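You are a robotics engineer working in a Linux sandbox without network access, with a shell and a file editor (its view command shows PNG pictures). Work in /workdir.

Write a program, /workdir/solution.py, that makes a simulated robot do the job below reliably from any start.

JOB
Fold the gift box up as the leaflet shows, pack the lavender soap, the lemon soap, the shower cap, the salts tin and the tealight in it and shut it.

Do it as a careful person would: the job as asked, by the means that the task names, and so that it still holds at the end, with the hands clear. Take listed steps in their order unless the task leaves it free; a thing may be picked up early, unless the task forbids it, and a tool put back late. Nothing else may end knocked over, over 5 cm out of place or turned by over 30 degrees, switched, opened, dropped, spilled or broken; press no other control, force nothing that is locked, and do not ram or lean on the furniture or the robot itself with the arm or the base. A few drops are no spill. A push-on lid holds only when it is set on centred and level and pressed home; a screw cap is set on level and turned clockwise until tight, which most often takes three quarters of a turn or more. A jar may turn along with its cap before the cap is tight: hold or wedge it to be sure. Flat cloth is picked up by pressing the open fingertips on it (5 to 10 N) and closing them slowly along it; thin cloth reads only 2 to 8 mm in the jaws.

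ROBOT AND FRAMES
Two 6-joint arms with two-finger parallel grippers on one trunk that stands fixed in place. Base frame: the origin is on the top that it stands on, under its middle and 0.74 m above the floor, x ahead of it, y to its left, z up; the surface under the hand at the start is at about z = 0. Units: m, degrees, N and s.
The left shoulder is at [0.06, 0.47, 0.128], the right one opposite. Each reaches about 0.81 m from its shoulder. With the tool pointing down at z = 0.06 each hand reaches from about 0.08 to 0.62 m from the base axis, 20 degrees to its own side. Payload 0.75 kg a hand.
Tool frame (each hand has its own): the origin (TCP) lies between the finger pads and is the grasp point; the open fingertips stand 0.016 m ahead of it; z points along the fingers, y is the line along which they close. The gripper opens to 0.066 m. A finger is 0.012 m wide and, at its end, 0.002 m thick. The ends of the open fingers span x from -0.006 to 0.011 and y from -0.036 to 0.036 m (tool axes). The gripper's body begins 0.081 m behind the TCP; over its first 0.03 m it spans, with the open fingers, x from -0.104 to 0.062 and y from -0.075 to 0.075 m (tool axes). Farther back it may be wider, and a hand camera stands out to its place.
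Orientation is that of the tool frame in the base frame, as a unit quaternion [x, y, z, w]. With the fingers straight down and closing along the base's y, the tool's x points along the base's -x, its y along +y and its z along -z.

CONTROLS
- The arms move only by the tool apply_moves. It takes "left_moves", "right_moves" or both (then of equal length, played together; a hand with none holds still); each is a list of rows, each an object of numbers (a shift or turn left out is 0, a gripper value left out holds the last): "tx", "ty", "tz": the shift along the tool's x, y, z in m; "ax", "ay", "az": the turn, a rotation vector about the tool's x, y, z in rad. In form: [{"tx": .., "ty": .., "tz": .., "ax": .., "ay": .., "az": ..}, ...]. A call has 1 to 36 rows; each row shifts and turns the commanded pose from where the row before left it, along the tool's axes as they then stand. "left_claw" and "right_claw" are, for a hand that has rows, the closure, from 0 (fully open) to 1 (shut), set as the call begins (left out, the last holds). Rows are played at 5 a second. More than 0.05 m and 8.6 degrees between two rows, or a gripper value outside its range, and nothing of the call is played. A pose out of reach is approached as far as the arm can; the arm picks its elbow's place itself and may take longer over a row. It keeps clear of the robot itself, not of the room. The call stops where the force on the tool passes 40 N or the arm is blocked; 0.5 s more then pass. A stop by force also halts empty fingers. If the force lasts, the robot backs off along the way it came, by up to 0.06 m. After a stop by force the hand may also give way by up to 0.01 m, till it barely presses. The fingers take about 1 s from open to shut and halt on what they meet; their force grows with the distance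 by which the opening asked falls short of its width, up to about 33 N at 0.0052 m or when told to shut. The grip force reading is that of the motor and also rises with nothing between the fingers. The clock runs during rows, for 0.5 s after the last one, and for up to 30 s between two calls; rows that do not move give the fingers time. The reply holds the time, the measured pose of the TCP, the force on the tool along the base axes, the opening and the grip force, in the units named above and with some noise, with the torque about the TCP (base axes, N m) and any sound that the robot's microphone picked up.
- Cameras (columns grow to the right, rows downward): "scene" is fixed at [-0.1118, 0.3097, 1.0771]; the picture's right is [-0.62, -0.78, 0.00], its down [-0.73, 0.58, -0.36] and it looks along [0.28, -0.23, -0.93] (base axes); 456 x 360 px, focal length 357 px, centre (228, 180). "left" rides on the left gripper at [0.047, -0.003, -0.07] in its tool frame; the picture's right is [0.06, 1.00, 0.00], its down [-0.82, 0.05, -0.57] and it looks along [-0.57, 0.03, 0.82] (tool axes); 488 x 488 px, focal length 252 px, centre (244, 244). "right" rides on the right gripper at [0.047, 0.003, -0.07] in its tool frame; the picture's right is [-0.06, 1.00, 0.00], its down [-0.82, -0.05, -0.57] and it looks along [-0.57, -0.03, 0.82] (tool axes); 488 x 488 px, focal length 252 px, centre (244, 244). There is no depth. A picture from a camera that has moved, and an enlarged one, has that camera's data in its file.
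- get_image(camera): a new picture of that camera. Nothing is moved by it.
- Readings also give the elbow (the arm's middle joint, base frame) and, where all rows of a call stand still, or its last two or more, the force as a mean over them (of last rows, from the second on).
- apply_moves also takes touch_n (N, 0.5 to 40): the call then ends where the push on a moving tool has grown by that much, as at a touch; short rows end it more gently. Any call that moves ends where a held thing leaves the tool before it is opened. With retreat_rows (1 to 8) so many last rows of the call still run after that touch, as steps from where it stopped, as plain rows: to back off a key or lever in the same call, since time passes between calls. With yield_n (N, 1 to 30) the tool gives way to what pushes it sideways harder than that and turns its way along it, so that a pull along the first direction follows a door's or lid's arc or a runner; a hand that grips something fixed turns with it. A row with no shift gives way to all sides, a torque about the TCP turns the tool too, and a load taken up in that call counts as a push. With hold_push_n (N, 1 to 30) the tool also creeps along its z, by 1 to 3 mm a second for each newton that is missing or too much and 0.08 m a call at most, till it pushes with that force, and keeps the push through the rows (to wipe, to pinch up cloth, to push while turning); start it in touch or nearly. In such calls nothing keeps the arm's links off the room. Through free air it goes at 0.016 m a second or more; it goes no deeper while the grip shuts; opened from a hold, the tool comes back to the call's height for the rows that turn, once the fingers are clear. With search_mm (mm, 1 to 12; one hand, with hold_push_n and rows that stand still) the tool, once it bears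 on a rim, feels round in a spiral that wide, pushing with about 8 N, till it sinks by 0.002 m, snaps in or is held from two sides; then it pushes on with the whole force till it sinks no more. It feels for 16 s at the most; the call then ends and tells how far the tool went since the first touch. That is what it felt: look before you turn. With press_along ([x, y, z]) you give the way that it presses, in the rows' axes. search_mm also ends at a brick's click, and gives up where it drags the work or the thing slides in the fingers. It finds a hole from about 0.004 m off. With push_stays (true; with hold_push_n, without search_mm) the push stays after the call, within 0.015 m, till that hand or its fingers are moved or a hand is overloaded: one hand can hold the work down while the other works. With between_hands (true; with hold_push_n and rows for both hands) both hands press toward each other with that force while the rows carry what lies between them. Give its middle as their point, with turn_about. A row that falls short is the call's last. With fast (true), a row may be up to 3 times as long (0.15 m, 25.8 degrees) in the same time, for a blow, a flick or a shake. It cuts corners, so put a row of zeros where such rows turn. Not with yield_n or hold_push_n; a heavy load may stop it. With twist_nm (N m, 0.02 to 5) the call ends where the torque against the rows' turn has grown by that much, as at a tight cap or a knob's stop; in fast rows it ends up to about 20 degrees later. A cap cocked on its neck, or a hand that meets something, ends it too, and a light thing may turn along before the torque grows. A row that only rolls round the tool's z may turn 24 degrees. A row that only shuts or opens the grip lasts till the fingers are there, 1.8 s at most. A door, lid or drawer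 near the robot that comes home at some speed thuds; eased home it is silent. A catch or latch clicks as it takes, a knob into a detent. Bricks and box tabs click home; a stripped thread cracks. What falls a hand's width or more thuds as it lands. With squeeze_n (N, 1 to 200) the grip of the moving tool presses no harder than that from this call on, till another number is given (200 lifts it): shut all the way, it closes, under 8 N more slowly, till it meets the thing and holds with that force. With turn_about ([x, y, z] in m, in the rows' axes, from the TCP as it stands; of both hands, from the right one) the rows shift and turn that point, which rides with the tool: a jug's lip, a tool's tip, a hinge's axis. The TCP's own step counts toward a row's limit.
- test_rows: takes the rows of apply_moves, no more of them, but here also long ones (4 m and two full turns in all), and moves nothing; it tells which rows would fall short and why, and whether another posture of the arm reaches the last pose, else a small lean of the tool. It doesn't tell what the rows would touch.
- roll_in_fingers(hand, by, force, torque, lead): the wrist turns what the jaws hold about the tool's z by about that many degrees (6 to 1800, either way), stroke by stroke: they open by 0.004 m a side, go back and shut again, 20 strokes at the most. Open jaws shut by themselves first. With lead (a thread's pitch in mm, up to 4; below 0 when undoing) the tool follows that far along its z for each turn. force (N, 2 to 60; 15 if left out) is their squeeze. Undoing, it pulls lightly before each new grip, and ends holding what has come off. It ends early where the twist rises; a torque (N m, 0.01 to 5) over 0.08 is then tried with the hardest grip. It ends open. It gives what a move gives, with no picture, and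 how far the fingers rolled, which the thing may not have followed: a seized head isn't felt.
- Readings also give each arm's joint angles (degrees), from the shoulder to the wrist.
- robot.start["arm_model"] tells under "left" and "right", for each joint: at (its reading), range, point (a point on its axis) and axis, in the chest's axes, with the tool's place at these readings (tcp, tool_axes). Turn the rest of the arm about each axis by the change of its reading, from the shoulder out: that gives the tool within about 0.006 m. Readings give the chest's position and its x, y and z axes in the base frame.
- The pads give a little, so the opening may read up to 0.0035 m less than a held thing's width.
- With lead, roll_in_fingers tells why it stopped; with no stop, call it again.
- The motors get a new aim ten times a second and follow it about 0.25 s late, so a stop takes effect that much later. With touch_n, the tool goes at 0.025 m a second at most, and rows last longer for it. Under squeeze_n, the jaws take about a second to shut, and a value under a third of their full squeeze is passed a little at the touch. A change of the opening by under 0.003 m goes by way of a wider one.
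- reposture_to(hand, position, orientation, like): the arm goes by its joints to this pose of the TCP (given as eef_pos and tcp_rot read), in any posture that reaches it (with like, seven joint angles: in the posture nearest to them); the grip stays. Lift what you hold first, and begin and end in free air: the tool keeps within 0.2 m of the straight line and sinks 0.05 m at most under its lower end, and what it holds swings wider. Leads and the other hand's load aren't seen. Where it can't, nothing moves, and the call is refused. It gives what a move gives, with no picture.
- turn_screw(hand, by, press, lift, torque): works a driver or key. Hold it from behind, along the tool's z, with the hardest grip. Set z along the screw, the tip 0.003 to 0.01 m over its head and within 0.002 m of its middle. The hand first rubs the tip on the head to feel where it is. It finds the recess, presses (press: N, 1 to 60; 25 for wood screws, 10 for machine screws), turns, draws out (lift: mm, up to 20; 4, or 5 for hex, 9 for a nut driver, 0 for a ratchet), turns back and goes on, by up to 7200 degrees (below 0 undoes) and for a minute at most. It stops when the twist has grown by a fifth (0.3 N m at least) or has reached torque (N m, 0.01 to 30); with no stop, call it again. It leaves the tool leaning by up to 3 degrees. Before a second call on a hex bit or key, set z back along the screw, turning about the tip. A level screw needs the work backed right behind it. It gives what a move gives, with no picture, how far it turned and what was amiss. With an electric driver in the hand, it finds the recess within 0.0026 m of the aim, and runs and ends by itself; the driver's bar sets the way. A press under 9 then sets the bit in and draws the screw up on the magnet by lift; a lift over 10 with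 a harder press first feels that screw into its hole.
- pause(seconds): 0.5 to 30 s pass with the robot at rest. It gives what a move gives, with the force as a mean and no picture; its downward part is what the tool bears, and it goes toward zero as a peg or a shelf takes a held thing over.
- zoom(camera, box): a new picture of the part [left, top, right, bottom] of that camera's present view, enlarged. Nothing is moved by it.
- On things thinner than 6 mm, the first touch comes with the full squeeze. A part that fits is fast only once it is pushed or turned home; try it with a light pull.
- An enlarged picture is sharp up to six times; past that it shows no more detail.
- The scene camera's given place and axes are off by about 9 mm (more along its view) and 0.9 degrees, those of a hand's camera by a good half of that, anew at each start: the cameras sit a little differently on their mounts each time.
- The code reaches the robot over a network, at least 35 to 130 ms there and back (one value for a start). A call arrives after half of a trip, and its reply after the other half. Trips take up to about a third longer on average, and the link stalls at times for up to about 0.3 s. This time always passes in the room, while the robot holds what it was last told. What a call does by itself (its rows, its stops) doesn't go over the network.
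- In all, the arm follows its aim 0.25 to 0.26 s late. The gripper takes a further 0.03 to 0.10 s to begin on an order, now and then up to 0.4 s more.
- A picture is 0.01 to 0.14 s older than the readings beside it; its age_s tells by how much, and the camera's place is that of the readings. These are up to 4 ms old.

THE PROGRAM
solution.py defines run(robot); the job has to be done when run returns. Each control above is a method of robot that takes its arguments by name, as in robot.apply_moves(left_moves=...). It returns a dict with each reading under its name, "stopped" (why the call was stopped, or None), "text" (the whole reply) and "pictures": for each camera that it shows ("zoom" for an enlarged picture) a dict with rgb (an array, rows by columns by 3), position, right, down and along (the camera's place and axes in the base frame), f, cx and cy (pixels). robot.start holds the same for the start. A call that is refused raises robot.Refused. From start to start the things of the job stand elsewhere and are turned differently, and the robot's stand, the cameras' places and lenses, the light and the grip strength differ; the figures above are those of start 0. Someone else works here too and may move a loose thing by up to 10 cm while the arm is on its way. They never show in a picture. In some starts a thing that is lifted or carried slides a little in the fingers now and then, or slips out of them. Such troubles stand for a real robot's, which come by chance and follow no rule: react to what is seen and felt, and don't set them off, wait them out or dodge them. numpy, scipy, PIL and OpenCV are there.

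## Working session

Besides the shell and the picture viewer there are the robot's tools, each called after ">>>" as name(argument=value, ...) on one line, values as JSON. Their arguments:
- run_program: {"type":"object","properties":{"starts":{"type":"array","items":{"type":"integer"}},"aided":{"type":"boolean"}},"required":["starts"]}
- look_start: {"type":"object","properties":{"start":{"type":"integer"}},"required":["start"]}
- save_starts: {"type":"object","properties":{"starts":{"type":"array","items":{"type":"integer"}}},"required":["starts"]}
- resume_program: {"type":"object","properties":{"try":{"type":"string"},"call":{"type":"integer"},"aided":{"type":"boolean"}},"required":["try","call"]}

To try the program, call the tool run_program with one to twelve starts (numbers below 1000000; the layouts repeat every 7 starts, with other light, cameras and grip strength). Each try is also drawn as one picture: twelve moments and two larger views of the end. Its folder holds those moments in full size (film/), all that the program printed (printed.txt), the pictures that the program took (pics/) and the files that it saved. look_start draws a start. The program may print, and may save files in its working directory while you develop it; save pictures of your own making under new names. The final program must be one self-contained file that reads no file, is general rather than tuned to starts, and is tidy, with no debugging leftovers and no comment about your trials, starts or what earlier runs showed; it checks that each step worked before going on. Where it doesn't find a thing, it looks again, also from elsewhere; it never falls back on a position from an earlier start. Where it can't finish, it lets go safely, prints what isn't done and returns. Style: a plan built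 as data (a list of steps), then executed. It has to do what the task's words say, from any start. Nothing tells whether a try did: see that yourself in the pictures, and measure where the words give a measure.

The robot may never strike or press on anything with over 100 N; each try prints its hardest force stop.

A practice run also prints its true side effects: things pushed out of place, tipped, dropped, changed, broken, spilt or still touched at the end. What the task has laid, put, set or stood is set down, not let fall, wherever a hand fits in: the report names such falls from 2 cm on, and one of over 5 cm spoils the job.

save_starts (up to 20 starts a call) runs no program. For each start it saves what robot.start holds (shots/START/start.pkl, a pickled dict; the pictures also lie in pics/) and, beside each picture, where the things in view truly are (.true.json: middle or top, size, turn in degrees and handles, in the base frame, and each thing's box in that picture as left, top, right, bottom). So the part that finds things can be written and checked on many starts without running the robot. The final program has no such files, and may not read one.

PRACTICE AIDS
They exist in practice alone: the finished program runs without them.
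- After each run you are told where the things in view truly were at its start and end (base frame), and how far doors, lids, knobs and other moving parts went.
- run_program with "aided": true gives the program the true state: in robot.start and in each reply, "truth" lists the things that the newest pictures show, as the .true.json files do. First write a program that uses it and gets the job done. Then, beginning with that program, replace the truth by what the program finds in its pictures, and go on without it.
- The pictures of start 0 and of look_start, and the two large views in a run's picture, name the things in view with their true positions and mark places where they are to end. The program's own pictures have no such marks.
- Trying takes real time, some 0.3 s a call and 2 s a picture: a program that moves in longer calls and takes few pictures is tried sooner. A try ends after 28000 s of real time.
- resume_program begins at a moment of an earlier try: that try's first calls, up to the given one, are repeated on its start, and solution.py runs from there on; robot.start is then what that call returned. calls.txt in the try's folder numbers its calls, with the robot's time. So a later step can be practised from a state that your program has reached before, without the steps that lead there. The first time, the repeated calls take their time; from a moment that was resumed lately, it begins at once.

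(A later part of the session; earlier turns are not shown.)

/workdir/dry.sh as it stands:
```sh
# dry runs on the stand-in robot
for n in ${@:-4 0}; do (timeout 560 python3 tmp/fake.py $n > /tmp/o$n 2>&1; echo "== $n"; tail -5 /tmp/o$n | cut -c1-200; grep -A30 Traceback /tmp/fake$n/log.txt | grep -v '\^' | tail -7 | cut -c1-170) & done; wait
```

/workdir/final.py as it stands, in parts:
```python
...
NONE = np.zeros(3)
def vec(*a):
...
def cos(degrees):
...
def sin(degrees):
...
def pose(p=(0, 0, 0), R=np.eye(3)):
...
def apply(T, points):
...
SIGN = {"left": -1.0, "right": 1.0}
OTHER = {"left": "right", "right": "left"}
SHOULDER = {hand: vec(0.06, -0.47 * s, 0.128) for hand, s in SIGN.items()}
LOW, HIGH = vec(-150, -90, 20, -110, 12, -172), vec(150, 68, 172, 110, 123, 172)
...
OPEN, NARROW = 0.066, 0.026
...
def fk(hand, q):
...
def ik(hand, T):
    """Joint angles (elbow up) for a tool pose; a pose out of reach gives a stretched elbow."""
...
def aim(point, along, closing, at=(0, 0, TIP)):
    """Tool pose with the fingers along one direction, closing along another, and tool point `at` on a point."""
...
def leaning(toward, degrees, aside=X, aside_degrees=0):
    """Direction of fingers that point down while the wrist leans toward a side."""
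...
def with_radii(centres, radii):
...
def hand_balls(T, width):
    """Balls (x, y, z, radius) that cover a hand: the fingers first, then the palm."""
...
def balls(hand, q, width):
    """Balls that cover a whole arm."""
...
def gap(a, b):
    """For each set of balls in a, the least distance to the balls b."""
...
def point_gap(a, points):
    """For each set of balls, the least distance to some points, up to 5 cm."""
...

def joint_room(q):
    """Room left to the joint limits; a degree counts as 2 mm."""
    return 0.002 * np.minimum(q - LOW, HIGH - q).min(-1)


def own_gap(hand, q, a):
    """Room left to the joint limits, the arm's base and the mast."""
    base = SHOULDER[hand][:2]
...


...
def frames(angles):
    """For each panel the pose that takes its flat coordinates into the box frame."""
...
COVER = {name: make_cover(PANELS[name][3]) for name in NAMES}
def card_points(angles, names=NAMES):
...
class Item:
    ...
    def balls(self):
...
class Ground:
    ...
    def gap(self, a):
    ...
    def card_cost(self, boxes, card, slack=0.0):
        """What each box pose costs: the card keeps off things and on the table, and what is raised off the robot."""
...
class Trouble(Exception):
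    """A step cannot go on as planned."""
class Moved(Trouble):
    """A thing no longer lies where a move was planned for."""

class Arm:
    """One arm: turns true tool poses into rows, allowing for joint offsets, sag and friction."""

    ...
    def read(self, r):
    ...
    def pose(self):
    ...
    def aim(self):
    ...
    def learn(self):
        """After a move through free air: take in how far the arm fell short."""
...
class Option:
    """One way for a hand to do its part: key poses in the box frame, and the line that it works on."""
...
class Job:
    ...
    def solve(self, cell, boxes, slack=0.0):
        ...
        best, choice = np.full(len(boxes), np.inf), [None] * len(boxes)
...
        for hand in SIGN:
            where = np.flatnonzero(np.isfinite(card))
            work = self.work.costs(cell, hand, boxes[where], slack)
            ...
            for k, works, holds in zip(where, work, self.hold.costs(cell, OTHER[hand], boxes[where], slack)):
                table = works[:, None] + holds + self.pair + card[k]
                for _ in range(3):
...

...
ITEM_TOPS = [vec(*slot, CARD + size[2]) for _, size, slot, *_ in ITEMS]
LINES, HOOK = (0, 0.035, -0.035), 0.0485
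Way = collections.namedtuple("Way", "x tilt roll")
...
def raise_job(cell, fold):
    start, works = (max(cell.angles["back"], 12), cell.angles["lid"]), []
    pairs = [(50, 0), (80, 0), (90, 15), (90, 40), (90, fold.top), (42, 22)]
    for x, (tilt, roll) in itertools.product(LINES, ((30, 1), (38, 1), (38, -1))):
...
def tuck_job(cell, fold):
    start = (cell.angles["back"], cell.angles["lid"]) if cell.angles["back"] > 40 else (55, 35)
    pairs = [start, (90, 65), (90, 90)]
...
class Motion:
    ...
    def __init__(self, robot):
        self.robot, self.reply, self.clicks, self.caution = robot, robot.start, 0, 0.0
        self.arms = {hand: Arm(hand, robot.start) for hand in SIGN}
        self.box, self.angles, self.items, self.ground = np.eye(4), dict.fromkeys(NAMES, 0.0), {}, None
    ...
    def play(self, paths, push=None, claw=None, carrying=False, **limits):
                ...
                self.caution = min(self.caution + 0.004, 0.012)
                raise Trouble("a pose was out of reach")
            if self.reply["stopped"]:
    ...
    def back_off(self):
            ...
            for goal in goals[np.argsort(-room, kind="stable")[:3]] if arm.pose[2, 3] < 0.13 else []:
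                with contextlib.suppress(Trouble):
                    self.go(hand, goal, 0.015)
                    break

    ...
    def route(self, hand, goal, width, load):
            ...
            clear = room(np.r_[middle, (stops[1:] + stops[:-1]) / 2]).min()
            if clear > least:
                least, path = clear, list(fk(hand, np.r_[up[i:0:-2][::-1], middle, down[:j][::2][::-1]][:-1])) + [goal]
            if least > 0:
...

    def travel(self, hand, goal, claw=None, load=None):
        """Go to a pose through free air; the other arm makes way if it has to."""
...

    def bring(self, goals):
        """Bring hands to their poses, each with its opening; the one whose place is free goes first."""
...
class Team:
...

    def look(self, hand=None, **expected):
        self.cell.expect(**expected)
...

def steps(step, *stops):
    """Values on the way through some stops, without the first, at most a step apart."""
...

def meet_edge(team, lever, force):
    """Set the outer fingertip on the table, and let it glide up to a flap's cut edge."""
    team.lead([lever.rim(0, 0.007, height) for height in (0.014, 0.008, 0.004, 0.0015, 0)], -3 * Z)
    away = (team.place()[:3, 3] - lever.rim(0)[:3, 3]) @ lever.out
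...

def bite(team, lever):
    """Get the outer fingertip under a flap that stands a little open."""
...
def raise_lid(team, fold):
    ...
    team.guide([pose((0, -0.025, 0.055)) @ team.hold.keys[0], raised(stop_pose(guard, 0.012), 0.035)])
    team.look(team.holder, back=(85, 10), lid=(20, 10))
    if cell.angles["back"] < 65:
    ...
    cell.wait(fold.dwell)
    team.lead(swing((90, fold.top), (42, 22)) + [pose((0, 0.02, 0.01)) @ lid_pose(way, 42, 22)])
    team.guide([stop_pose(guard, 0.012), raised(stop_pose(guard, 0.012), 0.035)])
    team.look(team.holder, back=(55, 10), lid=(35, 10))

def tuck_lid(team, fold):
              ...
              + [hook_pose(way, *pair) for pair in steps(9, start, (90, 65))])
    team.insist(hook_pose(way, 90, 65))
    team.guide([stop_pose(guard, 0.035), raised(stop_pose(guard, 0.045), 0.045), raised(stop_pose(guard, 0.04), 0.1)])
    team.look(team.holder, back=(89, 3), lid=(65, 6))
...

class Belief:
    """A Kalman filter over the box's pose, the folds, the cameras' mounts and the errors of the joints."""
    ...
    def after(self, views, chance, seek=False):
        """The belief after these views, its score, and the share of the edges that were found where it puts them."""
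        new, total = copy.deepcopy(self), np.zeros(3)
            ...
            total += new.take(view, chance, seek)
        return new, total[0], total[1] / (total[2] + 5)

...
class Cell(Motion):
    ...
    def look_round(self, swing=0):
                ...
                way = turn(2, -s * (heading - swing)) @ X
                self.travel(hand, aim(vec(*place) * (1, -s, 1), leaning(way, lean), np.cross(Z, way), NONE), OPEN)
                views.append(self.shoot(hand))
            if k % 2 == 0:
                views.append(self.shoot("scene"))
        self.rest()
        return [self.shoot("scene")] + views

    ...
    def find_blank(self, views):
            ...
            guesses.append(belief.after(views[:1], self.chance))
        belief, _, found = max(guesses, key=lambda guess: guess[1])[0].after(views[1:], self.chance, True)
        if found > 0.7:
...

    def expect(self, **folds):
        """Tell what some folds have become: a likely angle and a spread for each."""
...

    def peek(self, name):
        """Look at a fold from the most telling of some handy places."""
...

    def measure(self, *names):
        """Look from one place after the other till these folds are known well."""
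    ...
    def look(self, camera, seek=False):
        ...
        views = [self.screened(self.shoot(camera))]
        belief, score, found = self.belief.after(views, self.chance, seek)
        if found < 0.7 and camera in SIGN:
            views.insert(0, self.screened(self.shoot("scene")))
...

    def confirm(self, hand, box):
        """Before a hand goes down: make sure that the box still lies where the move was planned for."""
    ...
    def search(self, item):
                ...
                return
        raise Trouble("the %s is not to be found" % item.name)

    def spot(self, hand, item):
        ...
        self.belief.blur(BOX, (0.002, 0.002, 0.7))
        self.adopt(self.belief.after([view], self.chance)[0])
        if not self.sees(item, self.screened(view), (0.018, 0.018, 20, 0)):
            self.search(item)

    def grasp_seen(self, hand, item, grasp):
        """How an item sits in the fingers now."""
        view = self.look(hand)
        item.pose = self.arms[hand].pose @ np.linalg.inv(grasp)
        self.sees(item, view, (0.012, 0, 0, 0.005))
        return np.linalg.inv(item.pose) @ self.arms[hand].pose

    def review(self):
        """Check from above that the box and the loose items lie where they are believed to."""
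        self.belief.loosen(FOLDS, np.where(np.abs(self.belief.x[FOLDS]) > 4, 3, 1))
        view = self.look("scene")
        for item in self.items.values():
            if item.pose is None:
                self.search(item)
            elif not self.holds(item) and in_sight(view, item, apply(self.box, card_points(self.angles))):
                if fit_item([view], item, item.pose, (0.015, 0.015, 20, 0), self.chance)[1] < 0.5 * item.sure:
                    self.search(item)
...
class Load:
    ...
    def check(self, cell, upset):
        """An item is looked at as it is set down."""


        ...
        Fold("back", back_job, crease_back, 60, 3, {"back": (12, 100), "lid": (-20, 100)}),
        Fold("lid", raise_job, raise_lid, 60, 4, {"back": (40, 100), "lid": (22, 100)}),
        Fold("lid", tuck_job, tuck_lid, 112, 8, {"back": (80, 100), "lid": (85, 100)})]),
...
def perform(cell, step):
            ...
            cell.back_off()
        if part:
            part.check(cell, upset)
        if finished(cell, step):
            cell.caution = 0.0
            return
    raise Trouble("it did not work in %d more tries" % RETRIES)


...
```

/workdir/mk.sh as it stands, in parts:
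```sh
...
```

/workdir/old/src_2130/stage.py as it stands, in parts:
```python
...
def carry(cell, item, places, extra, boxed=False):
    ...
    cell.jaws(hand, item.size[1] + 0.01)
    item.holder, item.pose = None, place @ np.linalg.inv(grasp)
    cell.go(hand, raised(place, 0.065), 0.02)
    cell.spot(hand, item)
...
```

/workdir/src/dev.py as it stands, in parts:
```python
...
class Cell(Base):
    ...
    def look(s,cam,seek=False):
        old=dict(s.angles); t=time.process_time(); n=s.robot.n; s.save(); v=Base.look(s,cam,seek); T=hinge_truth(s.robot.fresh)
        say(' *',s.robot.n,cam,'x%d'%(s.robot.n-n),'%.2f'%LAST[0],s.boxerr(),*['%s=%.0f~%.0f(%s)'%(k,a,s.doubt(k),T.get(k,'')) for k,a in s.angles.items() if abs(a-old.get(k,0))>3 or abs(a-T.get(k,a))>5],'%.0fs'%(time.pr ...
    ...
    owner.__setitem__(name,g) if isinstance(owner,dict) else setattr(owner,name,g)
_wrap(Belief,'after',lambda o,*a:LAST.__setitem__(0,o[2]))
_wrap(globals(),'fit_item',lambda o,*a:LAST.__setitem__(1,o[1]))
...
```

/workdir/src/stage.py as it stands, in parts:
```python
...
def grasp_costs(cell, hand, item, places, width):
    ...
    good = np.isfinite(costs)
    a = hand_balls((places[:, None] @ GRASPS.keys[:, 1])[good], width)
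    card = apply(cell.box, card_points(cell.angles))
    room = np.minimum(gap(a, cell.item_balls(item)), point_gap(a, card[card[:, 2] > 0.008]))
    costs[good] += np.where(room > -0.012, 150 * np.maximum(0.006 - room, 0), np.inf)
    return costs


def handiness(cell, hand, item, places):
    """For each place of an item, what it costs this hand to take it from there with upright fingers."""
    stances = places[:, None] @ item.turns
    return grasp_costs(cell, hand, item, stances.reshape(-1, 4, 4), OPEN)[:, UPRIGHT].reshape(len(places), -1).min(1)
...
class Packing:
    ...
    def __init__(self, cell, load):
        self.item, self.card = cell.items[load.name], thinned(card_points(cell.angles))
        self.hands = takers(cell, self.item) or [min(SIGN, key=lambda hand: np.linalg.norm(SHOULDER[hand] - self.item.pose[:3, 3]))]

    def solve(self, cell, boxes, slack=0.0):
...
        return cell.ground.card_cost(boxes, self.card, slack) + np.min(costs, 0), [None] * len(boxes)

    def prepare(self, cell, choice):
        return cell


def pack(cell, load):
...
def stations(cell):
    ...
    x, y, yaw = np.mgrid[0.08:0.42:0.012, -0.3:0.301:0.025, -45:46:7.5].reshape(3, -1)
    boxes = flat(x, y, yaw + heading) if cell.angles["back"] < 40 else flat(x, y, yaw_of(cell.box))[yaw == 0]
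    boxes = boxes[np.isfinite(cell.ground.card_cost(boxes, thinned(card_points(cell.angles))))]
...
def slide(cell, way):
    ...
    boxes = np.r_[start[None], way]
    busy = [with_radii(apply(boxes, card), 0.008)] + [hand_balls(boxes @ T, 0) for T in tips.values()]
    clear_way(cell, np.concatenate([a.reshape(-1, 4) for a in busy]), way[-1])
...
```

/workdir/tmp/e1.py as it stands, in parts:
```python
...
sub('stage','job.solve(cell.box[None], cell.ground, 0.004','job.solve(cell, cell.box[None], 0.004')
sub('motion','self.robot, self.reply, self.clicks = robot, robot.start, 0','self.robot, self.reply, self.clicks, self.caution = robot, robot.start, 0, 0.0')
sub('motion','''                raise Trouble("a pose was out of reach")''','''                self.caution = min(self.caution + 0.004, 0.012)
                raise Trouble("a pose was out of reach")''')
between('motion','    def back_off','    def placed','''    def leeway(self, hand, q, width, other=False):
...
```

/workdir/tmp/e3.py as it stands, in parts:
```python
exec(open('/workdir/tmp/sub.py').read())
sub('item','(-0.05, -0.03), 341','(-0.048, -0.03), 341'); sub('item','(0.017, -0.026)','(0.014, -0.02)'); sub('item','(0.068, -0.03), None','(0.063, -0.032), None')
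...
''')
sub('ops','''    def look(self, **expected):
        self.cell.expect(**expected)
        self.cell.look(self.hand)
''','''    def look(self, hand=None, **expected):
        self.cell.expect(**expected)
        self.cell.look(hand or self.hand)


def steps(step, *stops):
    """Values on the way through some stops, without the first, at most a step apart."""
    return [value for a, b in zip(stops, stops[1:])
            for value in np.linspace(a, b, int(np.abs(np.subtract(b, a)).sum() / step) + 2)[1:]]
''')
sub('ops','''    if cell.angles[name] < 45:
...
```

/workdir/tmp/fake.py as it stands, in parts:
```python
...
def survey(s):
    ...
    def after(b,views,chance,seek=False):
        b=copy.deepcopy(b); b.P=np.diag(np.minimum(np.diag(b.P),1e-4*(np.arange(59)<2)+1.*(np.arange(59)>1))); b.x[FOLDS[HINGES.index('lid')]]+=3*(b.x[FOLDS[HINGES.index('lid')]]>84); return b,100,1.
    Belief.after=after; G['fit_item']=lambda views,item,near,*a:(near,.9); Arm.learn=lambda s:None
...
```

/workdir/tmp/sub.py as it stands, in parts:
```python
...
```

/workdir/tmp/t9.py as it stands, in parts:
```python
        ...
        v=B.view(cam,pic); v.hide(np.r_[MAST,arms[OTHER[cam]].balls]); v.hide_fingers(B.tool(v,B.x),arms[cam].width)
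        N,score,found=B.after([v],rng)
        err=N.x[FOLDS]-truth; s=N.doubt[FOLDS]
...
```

```bash
cd /workdir; cat > tmp/e4.py <<'EOF'
exec(open('/workdir/tmp/sub.py').read())
between('body','def joint_room','def own_gap','''def joint_room(q):
    """Room left to the joint limits (a degree counts as 2 mm), and till the wrist is over the shoulder."""
    wrist = 0.06 * cos(q[..., 1]) + 0.3 * sin(q[..., 1]) + 0.3 * sin(q[..., 1] + q[..., 2])
    return np.minimum(0.002 * np.minimum(q - LOW, HIGH - q).min(-1), wrist - 0.07)


''')
sub('arm','''class Arm:''','''class Short(Trouble):
    """An arm did not reach a pose."""


class Arm:''')
sub('motion','raise Trouble("a pose was out of reach")','raise Short("a pose was out of reach")')
sub('motion','''        self.robot, self.reply, self.clicks, self.caution = robot, robot.start, 0, 0.0
''','''        self.robot, self.reply, self.clicks = robot, robot.start, 0
        self.caution, self.setbacks = 0.0, 0
''')
sub('motion','''            if clear > least:
''','''            if clear > (least if path is None else min(least + 0.002, 0)):
''')
between('motion','    def travel','    def bring','''    def travel(self, hand, goal, claw=None, load=None, spare=2):
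        """Go to a pose through free air; the other arm makes way if it has to."""
        arm, other = self.arms[hand], OTHER[hand]
        width = max(arm.width, claw or 0)
        path = self.route(hand, goal, width, load)
        try:
            if path is None and np.abs(self.arms[other].goal - REST).max() > 8:
                away = self.route(other, fk(other, REST), self.arms[other].width, None)
                if away:
                    self.play({other: away})
                    path = self.route(hand, goal, width, load)
            if path is None:
                raise Trouble("no free way for the %s hand" % hand)
            self.play({hand: path}, None, None if claw is None else {hand: claw}, load is not None)
            arm.learn()
        except Short:
            if not spare:
                raise
            self.travel(hand, goal, claw, load, spare - 1)

''')
sub('jobs','''        card = cell.ground.card_cost(boxes, self.card, slack)
''','''        card = cell.ground.card_cost(boxes, self.card, slack)
        variety = 0.6 * min(cell.setbacks, 3) * np.random.default_rng(cell.setbacks).random((len(self.pair), 1))
''')
sub('jobs','self.pair + card[k]','self.pair + card[k] + variety - variety.mean()')
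sub('jobs','cell.angles["back"] > 40 else (55, 35)','cell.angles["back"] > RAISED else (45, 33)')
sub('jobs','LINES, HOOK = (0, 0.035, -0.035), 0.0485','LINES, HOOK, RAISED = (0, 0.035, -0.035), 0.048, 33')
sub('stage','cell.angles["back"] < 40','cell.angles["back"] < RAISED',0)
sub('plan','{"back": (40, 100), "lid": (22, 100)}','{"back": (RAISED, 100), "lid": (22, 100)}')
sub('jobs','(90, fold.top), (42, 22)]','(90, fold.top), (36, 22)]'); sub('ops','(42, 22)','(36, 22)'); sub('ops','way, 42, 22','way, 36, 22')
sub('ops','back=(55, 10), lid=(35, 10)','back=(46, 10), lid=(33, 10)')
sub('ops','''    team.insist(hook_pose(way, 90, 65))
''','')
between('ops','    def look(self','def steps','''    def look(self, **expected):
        self.cell.expect(**expected)
        self.cell.look(self.hand)

    def look_on(self, **expected):
        """Look with the helping hand, whose fingers open for that."""
        self.cell.expect(**expected)
        self.cell.jaws(self.holder, OPEN, 4)
        self.cell.look(self.holder)
        self.cell.jaws(self.holder, 0, 4)


''')
sub('ops','team.look(team.holder, ','team.look_on(',0)
sub('ops','def meet_edge(team, lever, force):','def meet_edge(team, lever, force, tilt):')
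between('ops','    team.lead([lever.rim(0, 0.007, height)','def bite','''    rim = functools.partial(lever.rim, 0, tilt=tilt)
    team.lead([rim(0.007, height) for height in (0.014, 0.008, 0.004, 0.0015, 0)], -3 * Z)
    away = (team.place()[:3, 3] - rim()[:3, 3]) @ lever.out
    team.lead([rim(share * away) for share in (1, 1, 0.75, 0.5, 0.25, 0)], -7 * lever.out - 4 * Z, 4 * lever.out)
    team.lead([rim()], -force * lever.out - 2 * Z)


def nudge(team, lever, force, tilt):
    """Lift a flat flap a little by friction on its cut edge; its crease then keeps it just off the table."""
    arm, rim = team.cell.arms[team.hand], functools.partial(lever.rim, 0, tilt=tilt)
    meet_edge(team, lever, force, tilt)
    low = arm.pose[2, 3]
    for height in (0.003, 0.004, 0.005, 0.0065):
        team.lead([rim(0, height)], -force * lever.out)
        if arm.pose[2, 3] - low > 0.002:
            break
    team.lead([rim(0, height)], -0.4 * force * lever.out)
    team.lead([rim(more, height) for more in (0.004, 0.011)])


def scuff(team, lever, hinges, top=40):
    """Open a flat flap so far that it stays open by enough for a fingertip to fit under it."""
    cell = team.cell
    for force, tilt in ((7, 5), (8, 7.5), (6, 6)):
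        nudge(team, lever, force, tilt)
        meet_edge(team, lever, 10, tilt)
        team.lead([lever.rim(a, tilt=12) for a in top * vec(0.12, 0.3, 0.5, 0.75, 1, 1, 1, 1, 1)], -9 * lever.out)
        team.look(**{name: (top / len(hinges), 20) for name in hinges})
        lifted = sum(cell.angles[name] for name in hinges) > 22
        team.lead([lever.rim(top, 0.012, tilt=12), lever.rim(25, 0.014)], brace=NONE)
        if lifted:
            return
    raise Trouble("the flap does not come up")


''')
between('stage','    a = hand_balls((places[:, None]','def handiness','''    a = hand_balls((places[:, None] @ GRASPS.keys[:, 1])[good], width)
    card = apply(cell.box, card_points(cell.angles))
    card = card[card[:, 2] > 0.008]
    room = np.minimum(gap(a, cell.item_balls(item)), 2 * point_gap(a, card))
    costs[good] += np.where(room > -0.012, 150 * np.maximum(0.006 - room, 0), np.inf)
    astride = (np.abs(apply(np.linalg.inv(places), card)[..., :2]) < vec(item.size[0], width) / 2 + 0.005).all(-1).any(-1)
    return np.where(astride[:, None], np.inf, costs)


''')
between('stage','        self.hands = takers','    def prepare(self, cell, choice):\n        return cell','''        self.hands = takers(cell, self.item)
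        self.room = 0 if self.hands else 0.14
        self.hands = self.hands or [min(SIGN, key=lambda hand: np.linalg.norm(SHOULDER[hand] - self.item.pose[:3, 3]))]

    def solve(self, cell, boxes, slack=0.0):
        costs = [GRASPS.costs(cell, hand, boxes @ pose(self.item.slot), slack)[:, UPRIGHT].min(1) for hand in self.hands]
        crowding = self.room - cdist(apply(np.linalg.inv(boxes), self.item.pose[:3, 3])[:, :2], self.card[:, :2]).min(1)
        return cell.ground.card_cost(boxes, self.card, slack) + np.min(costs, 0) + 100 * np.maximum(crowding, 0), [None] * len(boxes)

''')
sub('stage','busy = [with_radii(apply(boxes, card), 0.008)]','busy = [with_radii(apply(boxes[min(2, len(way)):], card), 0.008)]')
sub('belief','''        """The belief after these views, its score, and the share of the edges that were found where it puts them."""''','''        """The belief after these views, with its score and the numbers of edges that fit and that should."""''')
sub('belief','return new, total[0], total[1] / (total[2] + 5)','return Outcome(new, *total)')
sub('belief','class Belief:','''class Outcome(collections.namedtuple("Outcome", "belief score found due")):
    @property
    def good(self):
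        return self.found > 0.7 * self.due + 3


class Belief:''')
between('cell','        belief, _, found = max(guesses','    def expect','''        outcome = max(guesses, key=lambda guess: guess.score).belief.after(views[1:], self.chance, True)
        if outcome.good:
            self.adopt(outcome.belief)
        return outcome.good

''')
sub('cell','''                self.travel(hand, aim(vec(*place) * (1, -s, 1), leaning(way, lean), np.cross(Z, way), NONE), OPEN)
''','''                with contextlib.suppress(Trouble):
                    self.travel(hand, aim(vec(*place) * (1, -s, 1), leaning(way, lean), np.cross(Z, way), NONE), OPEN)
''')
sub('cell','''        self.rest()
        return [self.shoot''','''        with contextlib.suppress(Trouble):
            self.rest()
        return [self.shoot''')
between('cell','    def peek','    def measure','''    def vantages(self, point, presses):
        """Hands and poses from which a point, given in the box frame, can be looked at."""
        part = Part([Option([pose(point) @ T @ pose(-0.15 * Z)]) for T, _ in presses], [OPEN], 0)
        free = point_gap(part.balls[:, 1], card_points(self.angles)) > 0.02
        return [(hand, self.box @ T) for hand in SIGN for T in part.keys[free & (part.costs(self, hand, self.box[None])[0] < 2), 1]]

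    def visit(self, places):
        """Bring a hand to the first of some places that it gets to, with the other one out of the way; returns that hand."""
        for hand, place in places[:3]:
            with contextlib.suppress(Trouble):
                self.bring({OTHER[hand]: (fk(OTHER[hand], REST), None), hand: (place, OPEN)})
                return hand
        raise Trouble("there is no place to look from")

    def peek(self, name):
        """Look at a fold from the most telling of some handy places."""
        places = self.vantages(apply(frames(self.angles)[name], COVER[name].mean(0)), PRESSES)
        views = {hand: self.belief.view(hand, self.robot.start["pictures"][hand]) for hand in SIGN}

        def promise(place):
            views[place[0]].q = ik(*place) - self.arms[place[0]].offset
            return -self.belief.promise(views[place[0]], FOLD[name])
        self.look(self.visit(sorted([places[k] for k in self.chance.permutation(len(places))[:14]], key=promise)))

''')
between('cell','        belief, score, found = self.belief.after(views, self.chance, seek)\n        if found < 0.7 and','    def confirm','''        best = self.belief.after(views, self.chance, seek)
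        if not best.good and camera in SIGN:
            views.insert(0, self.screened(self.shoot("scene")))
            best = self.belief.after(views, self.chance, seek)
        for spread, least in (((0.04, 0.04, 10), 0.7), ((0.12, 0.12, 25), 0.5)):
            if best.found < least * best.due:
                self.belief.blur(BOX, spread)
                anew = self.belief.after(views, self.chance, True)
                best = anew if anew.score > best.score + 25 else best
        self.adopt(best.belief)
        if best.found < 0.4 * best.due - 4:
            raise Moved("the box is not where it was")
        return self.screened(views[-1])

''')
sub('cell','self.belief.after([view], self.chance)[0])','self.belief.after([view], self.chance).belief)')
sub('cell','''        raise Trouble("the %s is not to be found" % item.name)''','''        item.pose = None
        raise Trouble("the %s is not to be found" % item.name)''')
sub('cell','''            self.search(item)

    def grasp_seen''','''            self.search(item)
        return view

    def take_stock(self):
        """Make sure that each item is truly to be seen where it is believed to lie."""
        view = None
        for item in self.placed():
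            if view is None or not self.sees(item, view, (0.012, 0.012, 15, 0)):
                places = self.vantages(apply(np.linalg.inv(self.box), item.pose[:3, 3]), PRESSES[:4])
                places.sort(key=lambda place: np.abs(ik(*place) - self.arms[place[0]].q).max())
                view = self.spot(self.visit(places), item)

    def grasp_seen''')
sub('cell','''        view = self.look("scene")
        for item''','''        try:
            view = self.look("scene")
        except Moved:
            self.rest()
            view = self.look("scene")
        for item''')
sub('plan','''        """An item is looked at as it is set down."""
''','''        if all(map(cell.holds, cell.placed())):
            cell.take_stock()
''')
sub('plan','''        if part:
            part.check(cell, upset)
        if finished(cell, step):
            cell.caution = 0.0
            return
''','''        if part:
            with contextlib.suppress(Trouble):
                part.check(cell, upset)
        cell.caution, cell.setbacks = (0.0, 0) if part and part.done(cell) else (cell.caution, cell.setbacks + 1)
        if finished(cell, step):
            return
''')
sub('dev',"LAST.__setitem__(0,o[2])","LAST.__setitem__(0,o[2]/(o[3]+5))")
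sub('dev',"s.save(); v=Base.look(s,cam,seek); T=","s.save(); v=Base.look(s,cam,seek); T=")
s=open('/workdir/tmp/fake.py').read().replace('return b,100,1.','return Outcome(b,100,100,100)'); open('/workdir/tmp/fake.py','w').write(s)
s=open('/workdir/tmp/t9.py').read().replace('N,score,found=B.after([v],rng)','N,score,found,due=B.after([v],rng); found/=due+5'); open('/workdir/tmp/t9.py','w').write(s)
EOF
python3 tmp/e4.py; sh mk.sh </dev/null; (python3 tmp/fake.py 3 new | tail -3 & python3 tmp/fake.py 1 new| tail -3; wait); sh dry.sh 0 2; grep -A30 Traceback /tmp/fake[13]/log.txt | tail
```

```text
The box is folded, packed and shut.
ok sim 961 cpu 64.4
The box is folded, packed and shut.
ok sim 1050 cpu 80.7
== 0
The box is folded, packed and shut.
ok sim 1074 cpu 83.8
== 2
The box is folded, packed and shut.
ok sim 1031 cpu 88.3
```

```bash
cd /workdir && ls && wc -l src/*.py && sh mk.sh </dev/null && sh dry.sh 4 0 2>&1 | tail -20
```

```text
dry.sh
final.py
lib0.py
mk.sh
old
pics
runs
shots
show.sh
solution.py
src
start0
sum.sh
tmp
   100 src/arm.py
   236 src/belief.py
    74 src/body.py
    89 src/card.py
   228 src/cell.py
    99 src/dev.py
   157 src/find.py
    43 src/ground.py
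    31 src/item.py
   306 src/jobs.py
   158 src/kin.py
   181 src/motion.py
   253 src/ops.py
   107 src/plan.py
   311 src/stage.py
   153 src/view.py
  2526 total
== 4
The box is folded, packed and shut.
ok sim 894 cpu 40.8
== 0
The box is folded, packed and shut.
ok sim 1074 cpu 91.0
```

>>> run_program(starts=[0,2,5,3], aided=true)

```text
start 0: the program ran to its end; ended at 1432 s after 592 calls; force stops 2, the hardest at 47 N; side effects: none; picture: runs/083_start0/film.png
truly, at the start (base frame, m): gift box middle [0.054, 0.174, 0.002], turned 177.0 degrees; lavender soap middle [-0.007, -0.293, 0.01], turned -89.0 degrees; gift box inside top [0.054, 0.172, 0.003], turned 177.0 degrees; lemon soap middle [0.235, -0.161, 0.01], turned 27.0 degrees; shower cap middle [0.214, -0.365, 0.009], turned -2.0 degrees; salts tin middle [0.139, -0.264, 0.01], turned -96.0 degrees; tealight middle [0.06, -0.262, 0.009], turned -76.0 degrees; leaflet middle [0.428, 0.255, 0.133], turned -89.0 degrees; socket cup middle [0.32, -0.11, 0.018], turned -98.0 degrees; gift box left front ear middle [0.187, 0.285, 0.002], turned to -0.0 degrees (shut 90.0, open 0.0); gift box left lid wing middle [0.161, -0.066, 0.002], turned to 0.0 degrees (shut 90.0, open 0.0); gift box lid flap middle [0.038, -0.166, 0.002], turned to 0.0 degrees (shut 90.0, open 0.0); gift box inner wall middle [0.062, 0.351, 0.002], turned to -0.0 degrees (shut 90.0, open 0.0); gift box wall top middle [0.061, 0.322, 0.002], turned to -0.0 degrees (shut 90.0, open 0.0)
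truly, at the end (base frame, m): leaflet middle [0.428, 0.255, 0.133], turned -89.0 degrees; gift box wall top middle [0.183, 0.163, 0.055], turned to 80.8 degrees (shut 90.0, open 0.0); gift box front wall middle [0.183, 0.167, 0.028], turned to 89.5 degrees (shut 90.0, open 0.0); gift box inner wall middle [0.183, 0.159, 0.03], turned to 98.3 degrees (shut 90.0, open 0.0); gift box lid flap middle [0.183, 0.155, 0.027], turned to 85.9 degrees (shut 90.0, open 0.0); socket cup middle [0.336, -0.152, 0.018], turned -68.0 degrees
truly, parts that move: gift box left front ear turns from 90 (shut) to 0 (open) degrees: -0 at the start, -13.3 to 151.7 on the way, 87 at the end; gift box left lid wing turns from 90 (shut) to 0 (open) degrees: 0 at the start, 0 to 164.9 on the way, 91.6 at the end; gift box lid flap turns from 90 (shut) to 0 (open) degrees: 0 at the start, 0 to 114 on the way, 85.9 at the end; gift box inner wall turns from 90 (shut) to 0 (open) degrees: -0 at the start, -0 to 100.2 on the way, 98.3 at the end; gift box wall top turns from 90 (shut) to 0 (open) degrees: -0 at the start, -0 to 97 on the way, 80.8 at the end; gift box left side turns from 90 (shut) to 0 (open) degrees: 0 at the start, 0 to 141.1 on the way, 89.5 at the end; gift box front wall turns from 90 (shut) to 0 (open) degrees: -0 at the start, -0 to 91 on the way, 89.5 at the end; gift box left back ear turns from 90 (shut) to 0 (open) degrees: 0 at the start, -13.3 to 161.4 on the way, 89.8 at the end
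fold both sides up: stopped in row 6 (left hand): the force on the tool passed its limit at 47 N (the readings are from after the stop); the commanded pose is now the measured one
turn the four ears in: the box has moved
The box is folded, packed and shut.

start 2: the program ran to its end; ended at 1278 s after 485 calls; force stops 1, the hardest at 40 N; side effects: lb cup1 was pushed out of place; welcome right side is still touched; picture: runs/083_start2/film.png
truly, at the start (base frame, m): gift box middle [0.076, 0.246, 0.002], turned 147.0 degrees; lavender soap middle [0.069, -0.32, 0.01], turned -84.0 degrees; gift box inside top [0.075, 0.245, 0.003], turned 147.0 degrees; lemon soap middle [0.124, -0.169, 0.01], turned 20.0 degrees; shower cap middle [0.216, -0.44, 0.009], turned -2.0 degrees; salts tin middle [0.205, -0.09, 0.01], turned -101.0 degrees; tealight middle [0.041, -0.141, 0.009], turned -80.0 degrees; socket cup middle [0.32, -0.11, 0.018], turned -98.0 degrees; gift box left back ear middle [0.121, 0.078, 0.002], turned to 0.0 degrees (shut 90.0, open 0.0); gift box left side middle [0.184, 0.177, 0.002], turned to 0.0 degrees (shut 90.0, open 0.0); gift box left lid wing middle [0.049, -0.015, 0.002], turned to 0.0 degrees (shut 90.0, open 0.0); leaflet middle [0.457, 0.246, 0.133], turned -92.0 degrees; gift box left front ear middle [0.247, 0.276, 0.002], turned to -0.0 degrees (shut 90.0, open 0.0); gift box back wall middle [0.012, 0.147, 0.002], turned to -0.0 degrees (shut 90.0, open 0.0); gift box lid middle [-0.048, 0.051, 0.002], turned to -0.0 degrees (shut 90.0, open 0.0); gift box front wall middle [0.14, 0.346, 0.002], turned to -0.0 degrees (shut 90.0, open 0.0)
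truly, at the end (base frame, m): gift box middle [0.122, -0.013, 0.002], turned -162.0 degrees; lavender soap middle [0.407, -0.423, 0.01], turned 134.0 degrees; gift box inside top [0.122, -0.015, 0.003], turned -162.0 degrees; lemon soap middle [0.427, -0.277, 0.01], turned -1.0 degrees; shower cap middle [0.216, -0.44, 0.009], turned -2.0 degrees; salts tin middle [0.507, -0.237, 0.01], turned -132.0 degrees; tealight middle [0.448, -0.195, 0.009], turned -169.0 degrees; gift box lid flap middle [0.225, -0.337, 0.002], turned to 0.3 degrees (shut 90.0, open 0.0); leaflet middle [0.457, 0.246, 0.133], turned -92.0 degrees; gift box lid middle [0.192, -0.233, 0.002], turned to -0.0 degrees (shut 90.0, open 0.0); gift box left lid wing middle [0.305, -0.201, 0.002], turned to 0.7 degrees (shut 90.0, open 0.0); gift box right lid wing middle [0.081, -0.272, 0.002], turned to 0.4 degrees (shut 90.0, open 0.0); socket cup middle [0.37, -0.145, 0.018], turned -60.0 degrees
truly, parts that move: gift box left back ear turns from 90 (shut) to 0 (open) degrees: 0 at the start, -13.1 to 0.2 on the way, -0.3 at the end; gift box left side turns from 90 (shut) to 0 (open) degrees: 0 at the start, 0 to 141 on the way, 84 at the end; gift box left lid wing turns from 90 (shut) to 0 (open) degrees: 0 at the start, 0 to 1.4 on the way, 0.7 at the end; gift box left front ear turns from 90 (shut) to 0 (open) degrees: -0 at the start, -13.2 to 151.5 on the way, 69.7 at the end; gift box back wall turns from 90 (shut) to 0 (open) degrees: -0 at the start, -1.4 to 1 on the way, 0 at the end; gift box lid turns from 90 (shut) to 0 (open) degrees: -0 at the start, -0.2 to 0.1 on the way, -0 at the end; gift box front wall turns from 90 (shut) to 0 (open) degrees: -0 at the start, -0 to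 1 on the way, 0.1 at the end; gift box inner wall turns from 90 (shut) to 0 (open) degrees: -0 at the start, -0 to 0.5 on the way, 0.3 at the end
fold both sides up: stopped in row 5 (right hand): the force on the tool passed its limit at 40 N (the readings are from after the stop); the commanded pose is now the measured one
turn the four ears in: a pose was out of reach
turn the four ears in: a pose was out of reach
turn the four ears in: stopped in row 11 (right hand): the arm was blocked; the commanded pose is now the measured one
turn the four ears in: stopped in row 10 (right hand): the arm was blocked; the commanded pose is now the measured one
turn the four ears in: stopped in row 9 (right hand): the arm was blocked; the commanded pose is now the measured one
turn the four ears in: stopped in row 10 (right hand): the arm was blocked; the commanded pose is now the measured one
turn the four ears in: stopped in row 11 (right hand): the arm was blocked; the commanded pose is now the measured one
turn the four ears in: stopped in row 10 (right hand): the arm was blocked; the commanded pose is now the measured one
turn the four ears in: stopped in row 9 (right hand): the arm was blocked; the commanded pose is now the measured one
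turn the four ears in: stopped in row 11 (right hand): the arm was blocked; the commanded pose is now the measured one
turn the four ears in: stopped in row 11 (right hand): the arm was blocked; the commanded pose is now the measured one
Stopped (it did not work in 8 more tries). Not done: turn the four ears in; stand the front wall up and roll it over; fold the lid's wings and flap up; pack the five items; raise the back wall and shut the lid.

start 5: the program ran to its end; ended at 1398 s after 577 calls; force stops 2, the hardest at 46 N; side effects: lb cup1 was pushed out of place; picture: runs/083_start5/film.png
truly, at the start (base frame, m): gift box middle [0.124, 0.208, 0.002], turned 151.0 degrees; lavender soap middle [0.123, -0.231, 0.01], turned -55.0 degrees; gift box inside top [0.123, 0.206, 0.003], turned 151.0 degrees; lemon soap middle [0.263, -0.229, 0.01], turned -5.0 degrees; shower cap middle [0.236, -0.352, 0.009], turned 2.0 degrees; salts tin middle [0.196, -0.109, 0.01], turned -120.0 degrees; tealight middle [0.018, -0.215, 0.009], turned -128.0 degrees; socket cup middle [0.32, -0.11, 0.018], turned -98.0 degrees; gift box left back ear middle [0.179, 0.043, 0.002], turned to 0.0 degrees (shut 90.0, open 0.0); gift box left side middle [0.236, 0.146, 0.002], turned to 0.0 degrees (shut 90.0, open 0.0); gift box left lid wing middle [0.113, -0.055, 0.002], turned to 0.0 degrees (shut 90.0, open 0.0); leaflet middle [0.462, 0.185, 0.133], turned -82.0 degrees; gift box back wall middle [0.067, 0.104, 0.002], turned to -0.0 degrees (shut 90.0, open 0.0); gift box left front ear middle [0.293, 0.249, 0.002], turned to -0.0 degrees (shut 90.0, open 0.0); gift box lid middle [0.012, 0.005, 0.002], turned to 0.0 degrees (shut 90.0,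 open 0.0); gift box lid flap middle [-0.04, -0.09, 0.002], turned to 0.0 degrees (shut 90.0, open 0.0)
truly, at the end (base frame, m): socket cup middle [0.355, -0.251, 0.018], turned -35.0 degrees; gift box wall top middle [0.217, 0.193, 0.055], turned to 80.1 degrees (shut 90.0, open 0.0); gift box front wall middle [0.218, 0.196, 0.028], turned to 89.6 degrees (shut 90.0, open 0.0); leaflet middle [0.462, 0.185, 0.133], turned -82.0 degrees; gift box inner wall middle [0.217, 0.189, 0.03], turned to 99.0 degrees (shut 90.0, open 0.0); gift box lid flap middle [0.216, 0.185, 0.03], turned to 86.6 degrees (shut 90.0, open 0.0); gift box lid middle [0.204, 0.098, 0.053], turned to 93.2 degrees (shut 90.0, open 0.0)
truly, parts that move: gift box left back ear turns from 90 (shut) to 0 (open) degrees: 0 at the start, -13.1 to 163.3 on the way, 89.8 at the end; gift box left side turns from 90 (shut) to 0 (open) degrees: 0 at the start, 0 to 141 on the way, 89.4 at the end; gift box left lid wing turns from 90 (shut) to 0 (open) degrees: 0 at the start, 0 to 166.5 on the way, 95 at the end; gift box back wall turns from 90 (shut) to 0 (open) degrees: -0 at the start, -0.6 to 90.5 on the way, 87.7 at the end; gift box left front ear turns from 90 (shut) to 0 (open) degrees: -0 at the start, -13.1 to 152 on the way, 89.6 at the end; gift box lid turns from 90 (shut) to 0 (open) degrees: 0 at the start, -1 to 93.2 on the way, 93.2 at the end; gift box lid flap turns from 90 (shut) to 0 (open) degrees: 0 at the start, -0.3 to 117.3 on the way, 86.6 at the end; gift box inner wall turns from 90 (shut) to 0 (open) degrees: -0 at the start, -0 to 100.7 on the way, 99 at the end
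fold the lid's wings and flap up: stopped in row 5 (left hand): the force on the tool passed its limit at 46 N (the readings are from after the stop); the commanded pose is now the measured one
fold the lid's wings and flap up: stopped in row 5 (right hand): the force on the tool passed its limit at 41 N (the readings are from after the stop); the commanded pose is now the measured one
The box is folded, packed and shut.

start 3: the program ran to its end; ended at 1099 s after 479 calls; force stops 0; side effects: none; picture: runs/083_start3/film.png
truly, at the start (base frame, m): gift box middle [0.202, -0.157, 0.002], turned -30.0 degrees; lavender soap middle [0.126, 0.351, 0.01], turned 108.0 degrees; gift box inside top [0.203, -0.155, 0.003], turned -30.0 degrees; lemon soap middle [0.159, 0.256, 0.01], turned -164.0 degrees; shower cap middle [0.273, 0.477, 0.009], turned 134.0 degrees; salts tin middle [0.063, 0.103, 0.01], turned 71.0 degrees; tealight middle [0.319, 0.234, 0.009], turned 76.0 degrees; gift box lid middle [0.318, 0.043, 0.002], turned to 0.0 degrees (shut 90.0, open 0.0); gift box back wall middle [0.262, -0.055, 0.002], turned to -0.0 degrees (shut 90.0, open 0.0); gift box left lid wing middle [0.218, 0.105, 0.002], turned to 0.0 degrees (shut 90.0, open 0.0); gift box right lid wing middle [0.422, -0.013, 0.002], turned to 0.0 degrees (shut 90.0, open 0.0); gift box left back ear middle [0.151, 0.009, 0.002], turned to 0.0 degrees (shut 90.0, open 0.0); gift box lid flap middle [0.373, 0.137, 0.002], turned to 0.0 degrees (shut 90.0, open 0.0); gift box right back ear middle [0.372, -0.12, 0.002], turned to 0.0 degrees (shut 90.0, open 0.0); gift box left side middle [0.091, -0.092, 0.002], turned to 0.0 degrees (shut 90.0, open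 0.0); gift box right side middle [0.313, -0.221, 0.002], turned to 0.0 degrees (shut 90.0, open 0.0)
truly, at the end (base frame, m): gift box wall top middle [0.189, -0.108, 0.055], turned to 81.2 degrees (shut 90.0, open 0.0)
truly, parts that move: gift box lid turns from 90 (shut) to 0 (open) degrees: 0 at the start, -1.1 to 93.2 on the way, 93.2 at the end; gift box back wall turns from 90 (shut) to 0 (open) degrees: -0 at the start, -0.1 to 90.5 on the way, 87.7 at the end; gift box left lid wing turns from 90 (shut) to 0 (open) degrees: 0 at the start, 0 to 158.7 on the way, 92.9 at the end; gift box right lid wing turns from 90 (shut) to 0 (open) degrees: 0 at the start, 0 to 156.7 on the way, 90.3 at the end; gift box left back ear turns from 90 (shut) to 0 (open) degrees: 0 at the start, -35.2 to 163.7 on the way, 90 at the end; gift box lid flap turns from 90 (shut) to 0 (open) degrees: 0 at the start, 0 to 115 on the way, 86.6 at the end; gift box right back ear turns from 90 (shut) to 0 (open) degrees: 0 at the start, -35.1 to 162.8 on the way, 90 at the end; gift box left side turns from 90 (shut) to 0 (open) degrees: 0 at the start, 0 to 148.5 on the way, 89.6 at the end
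The box is folded, packed and shut.
```

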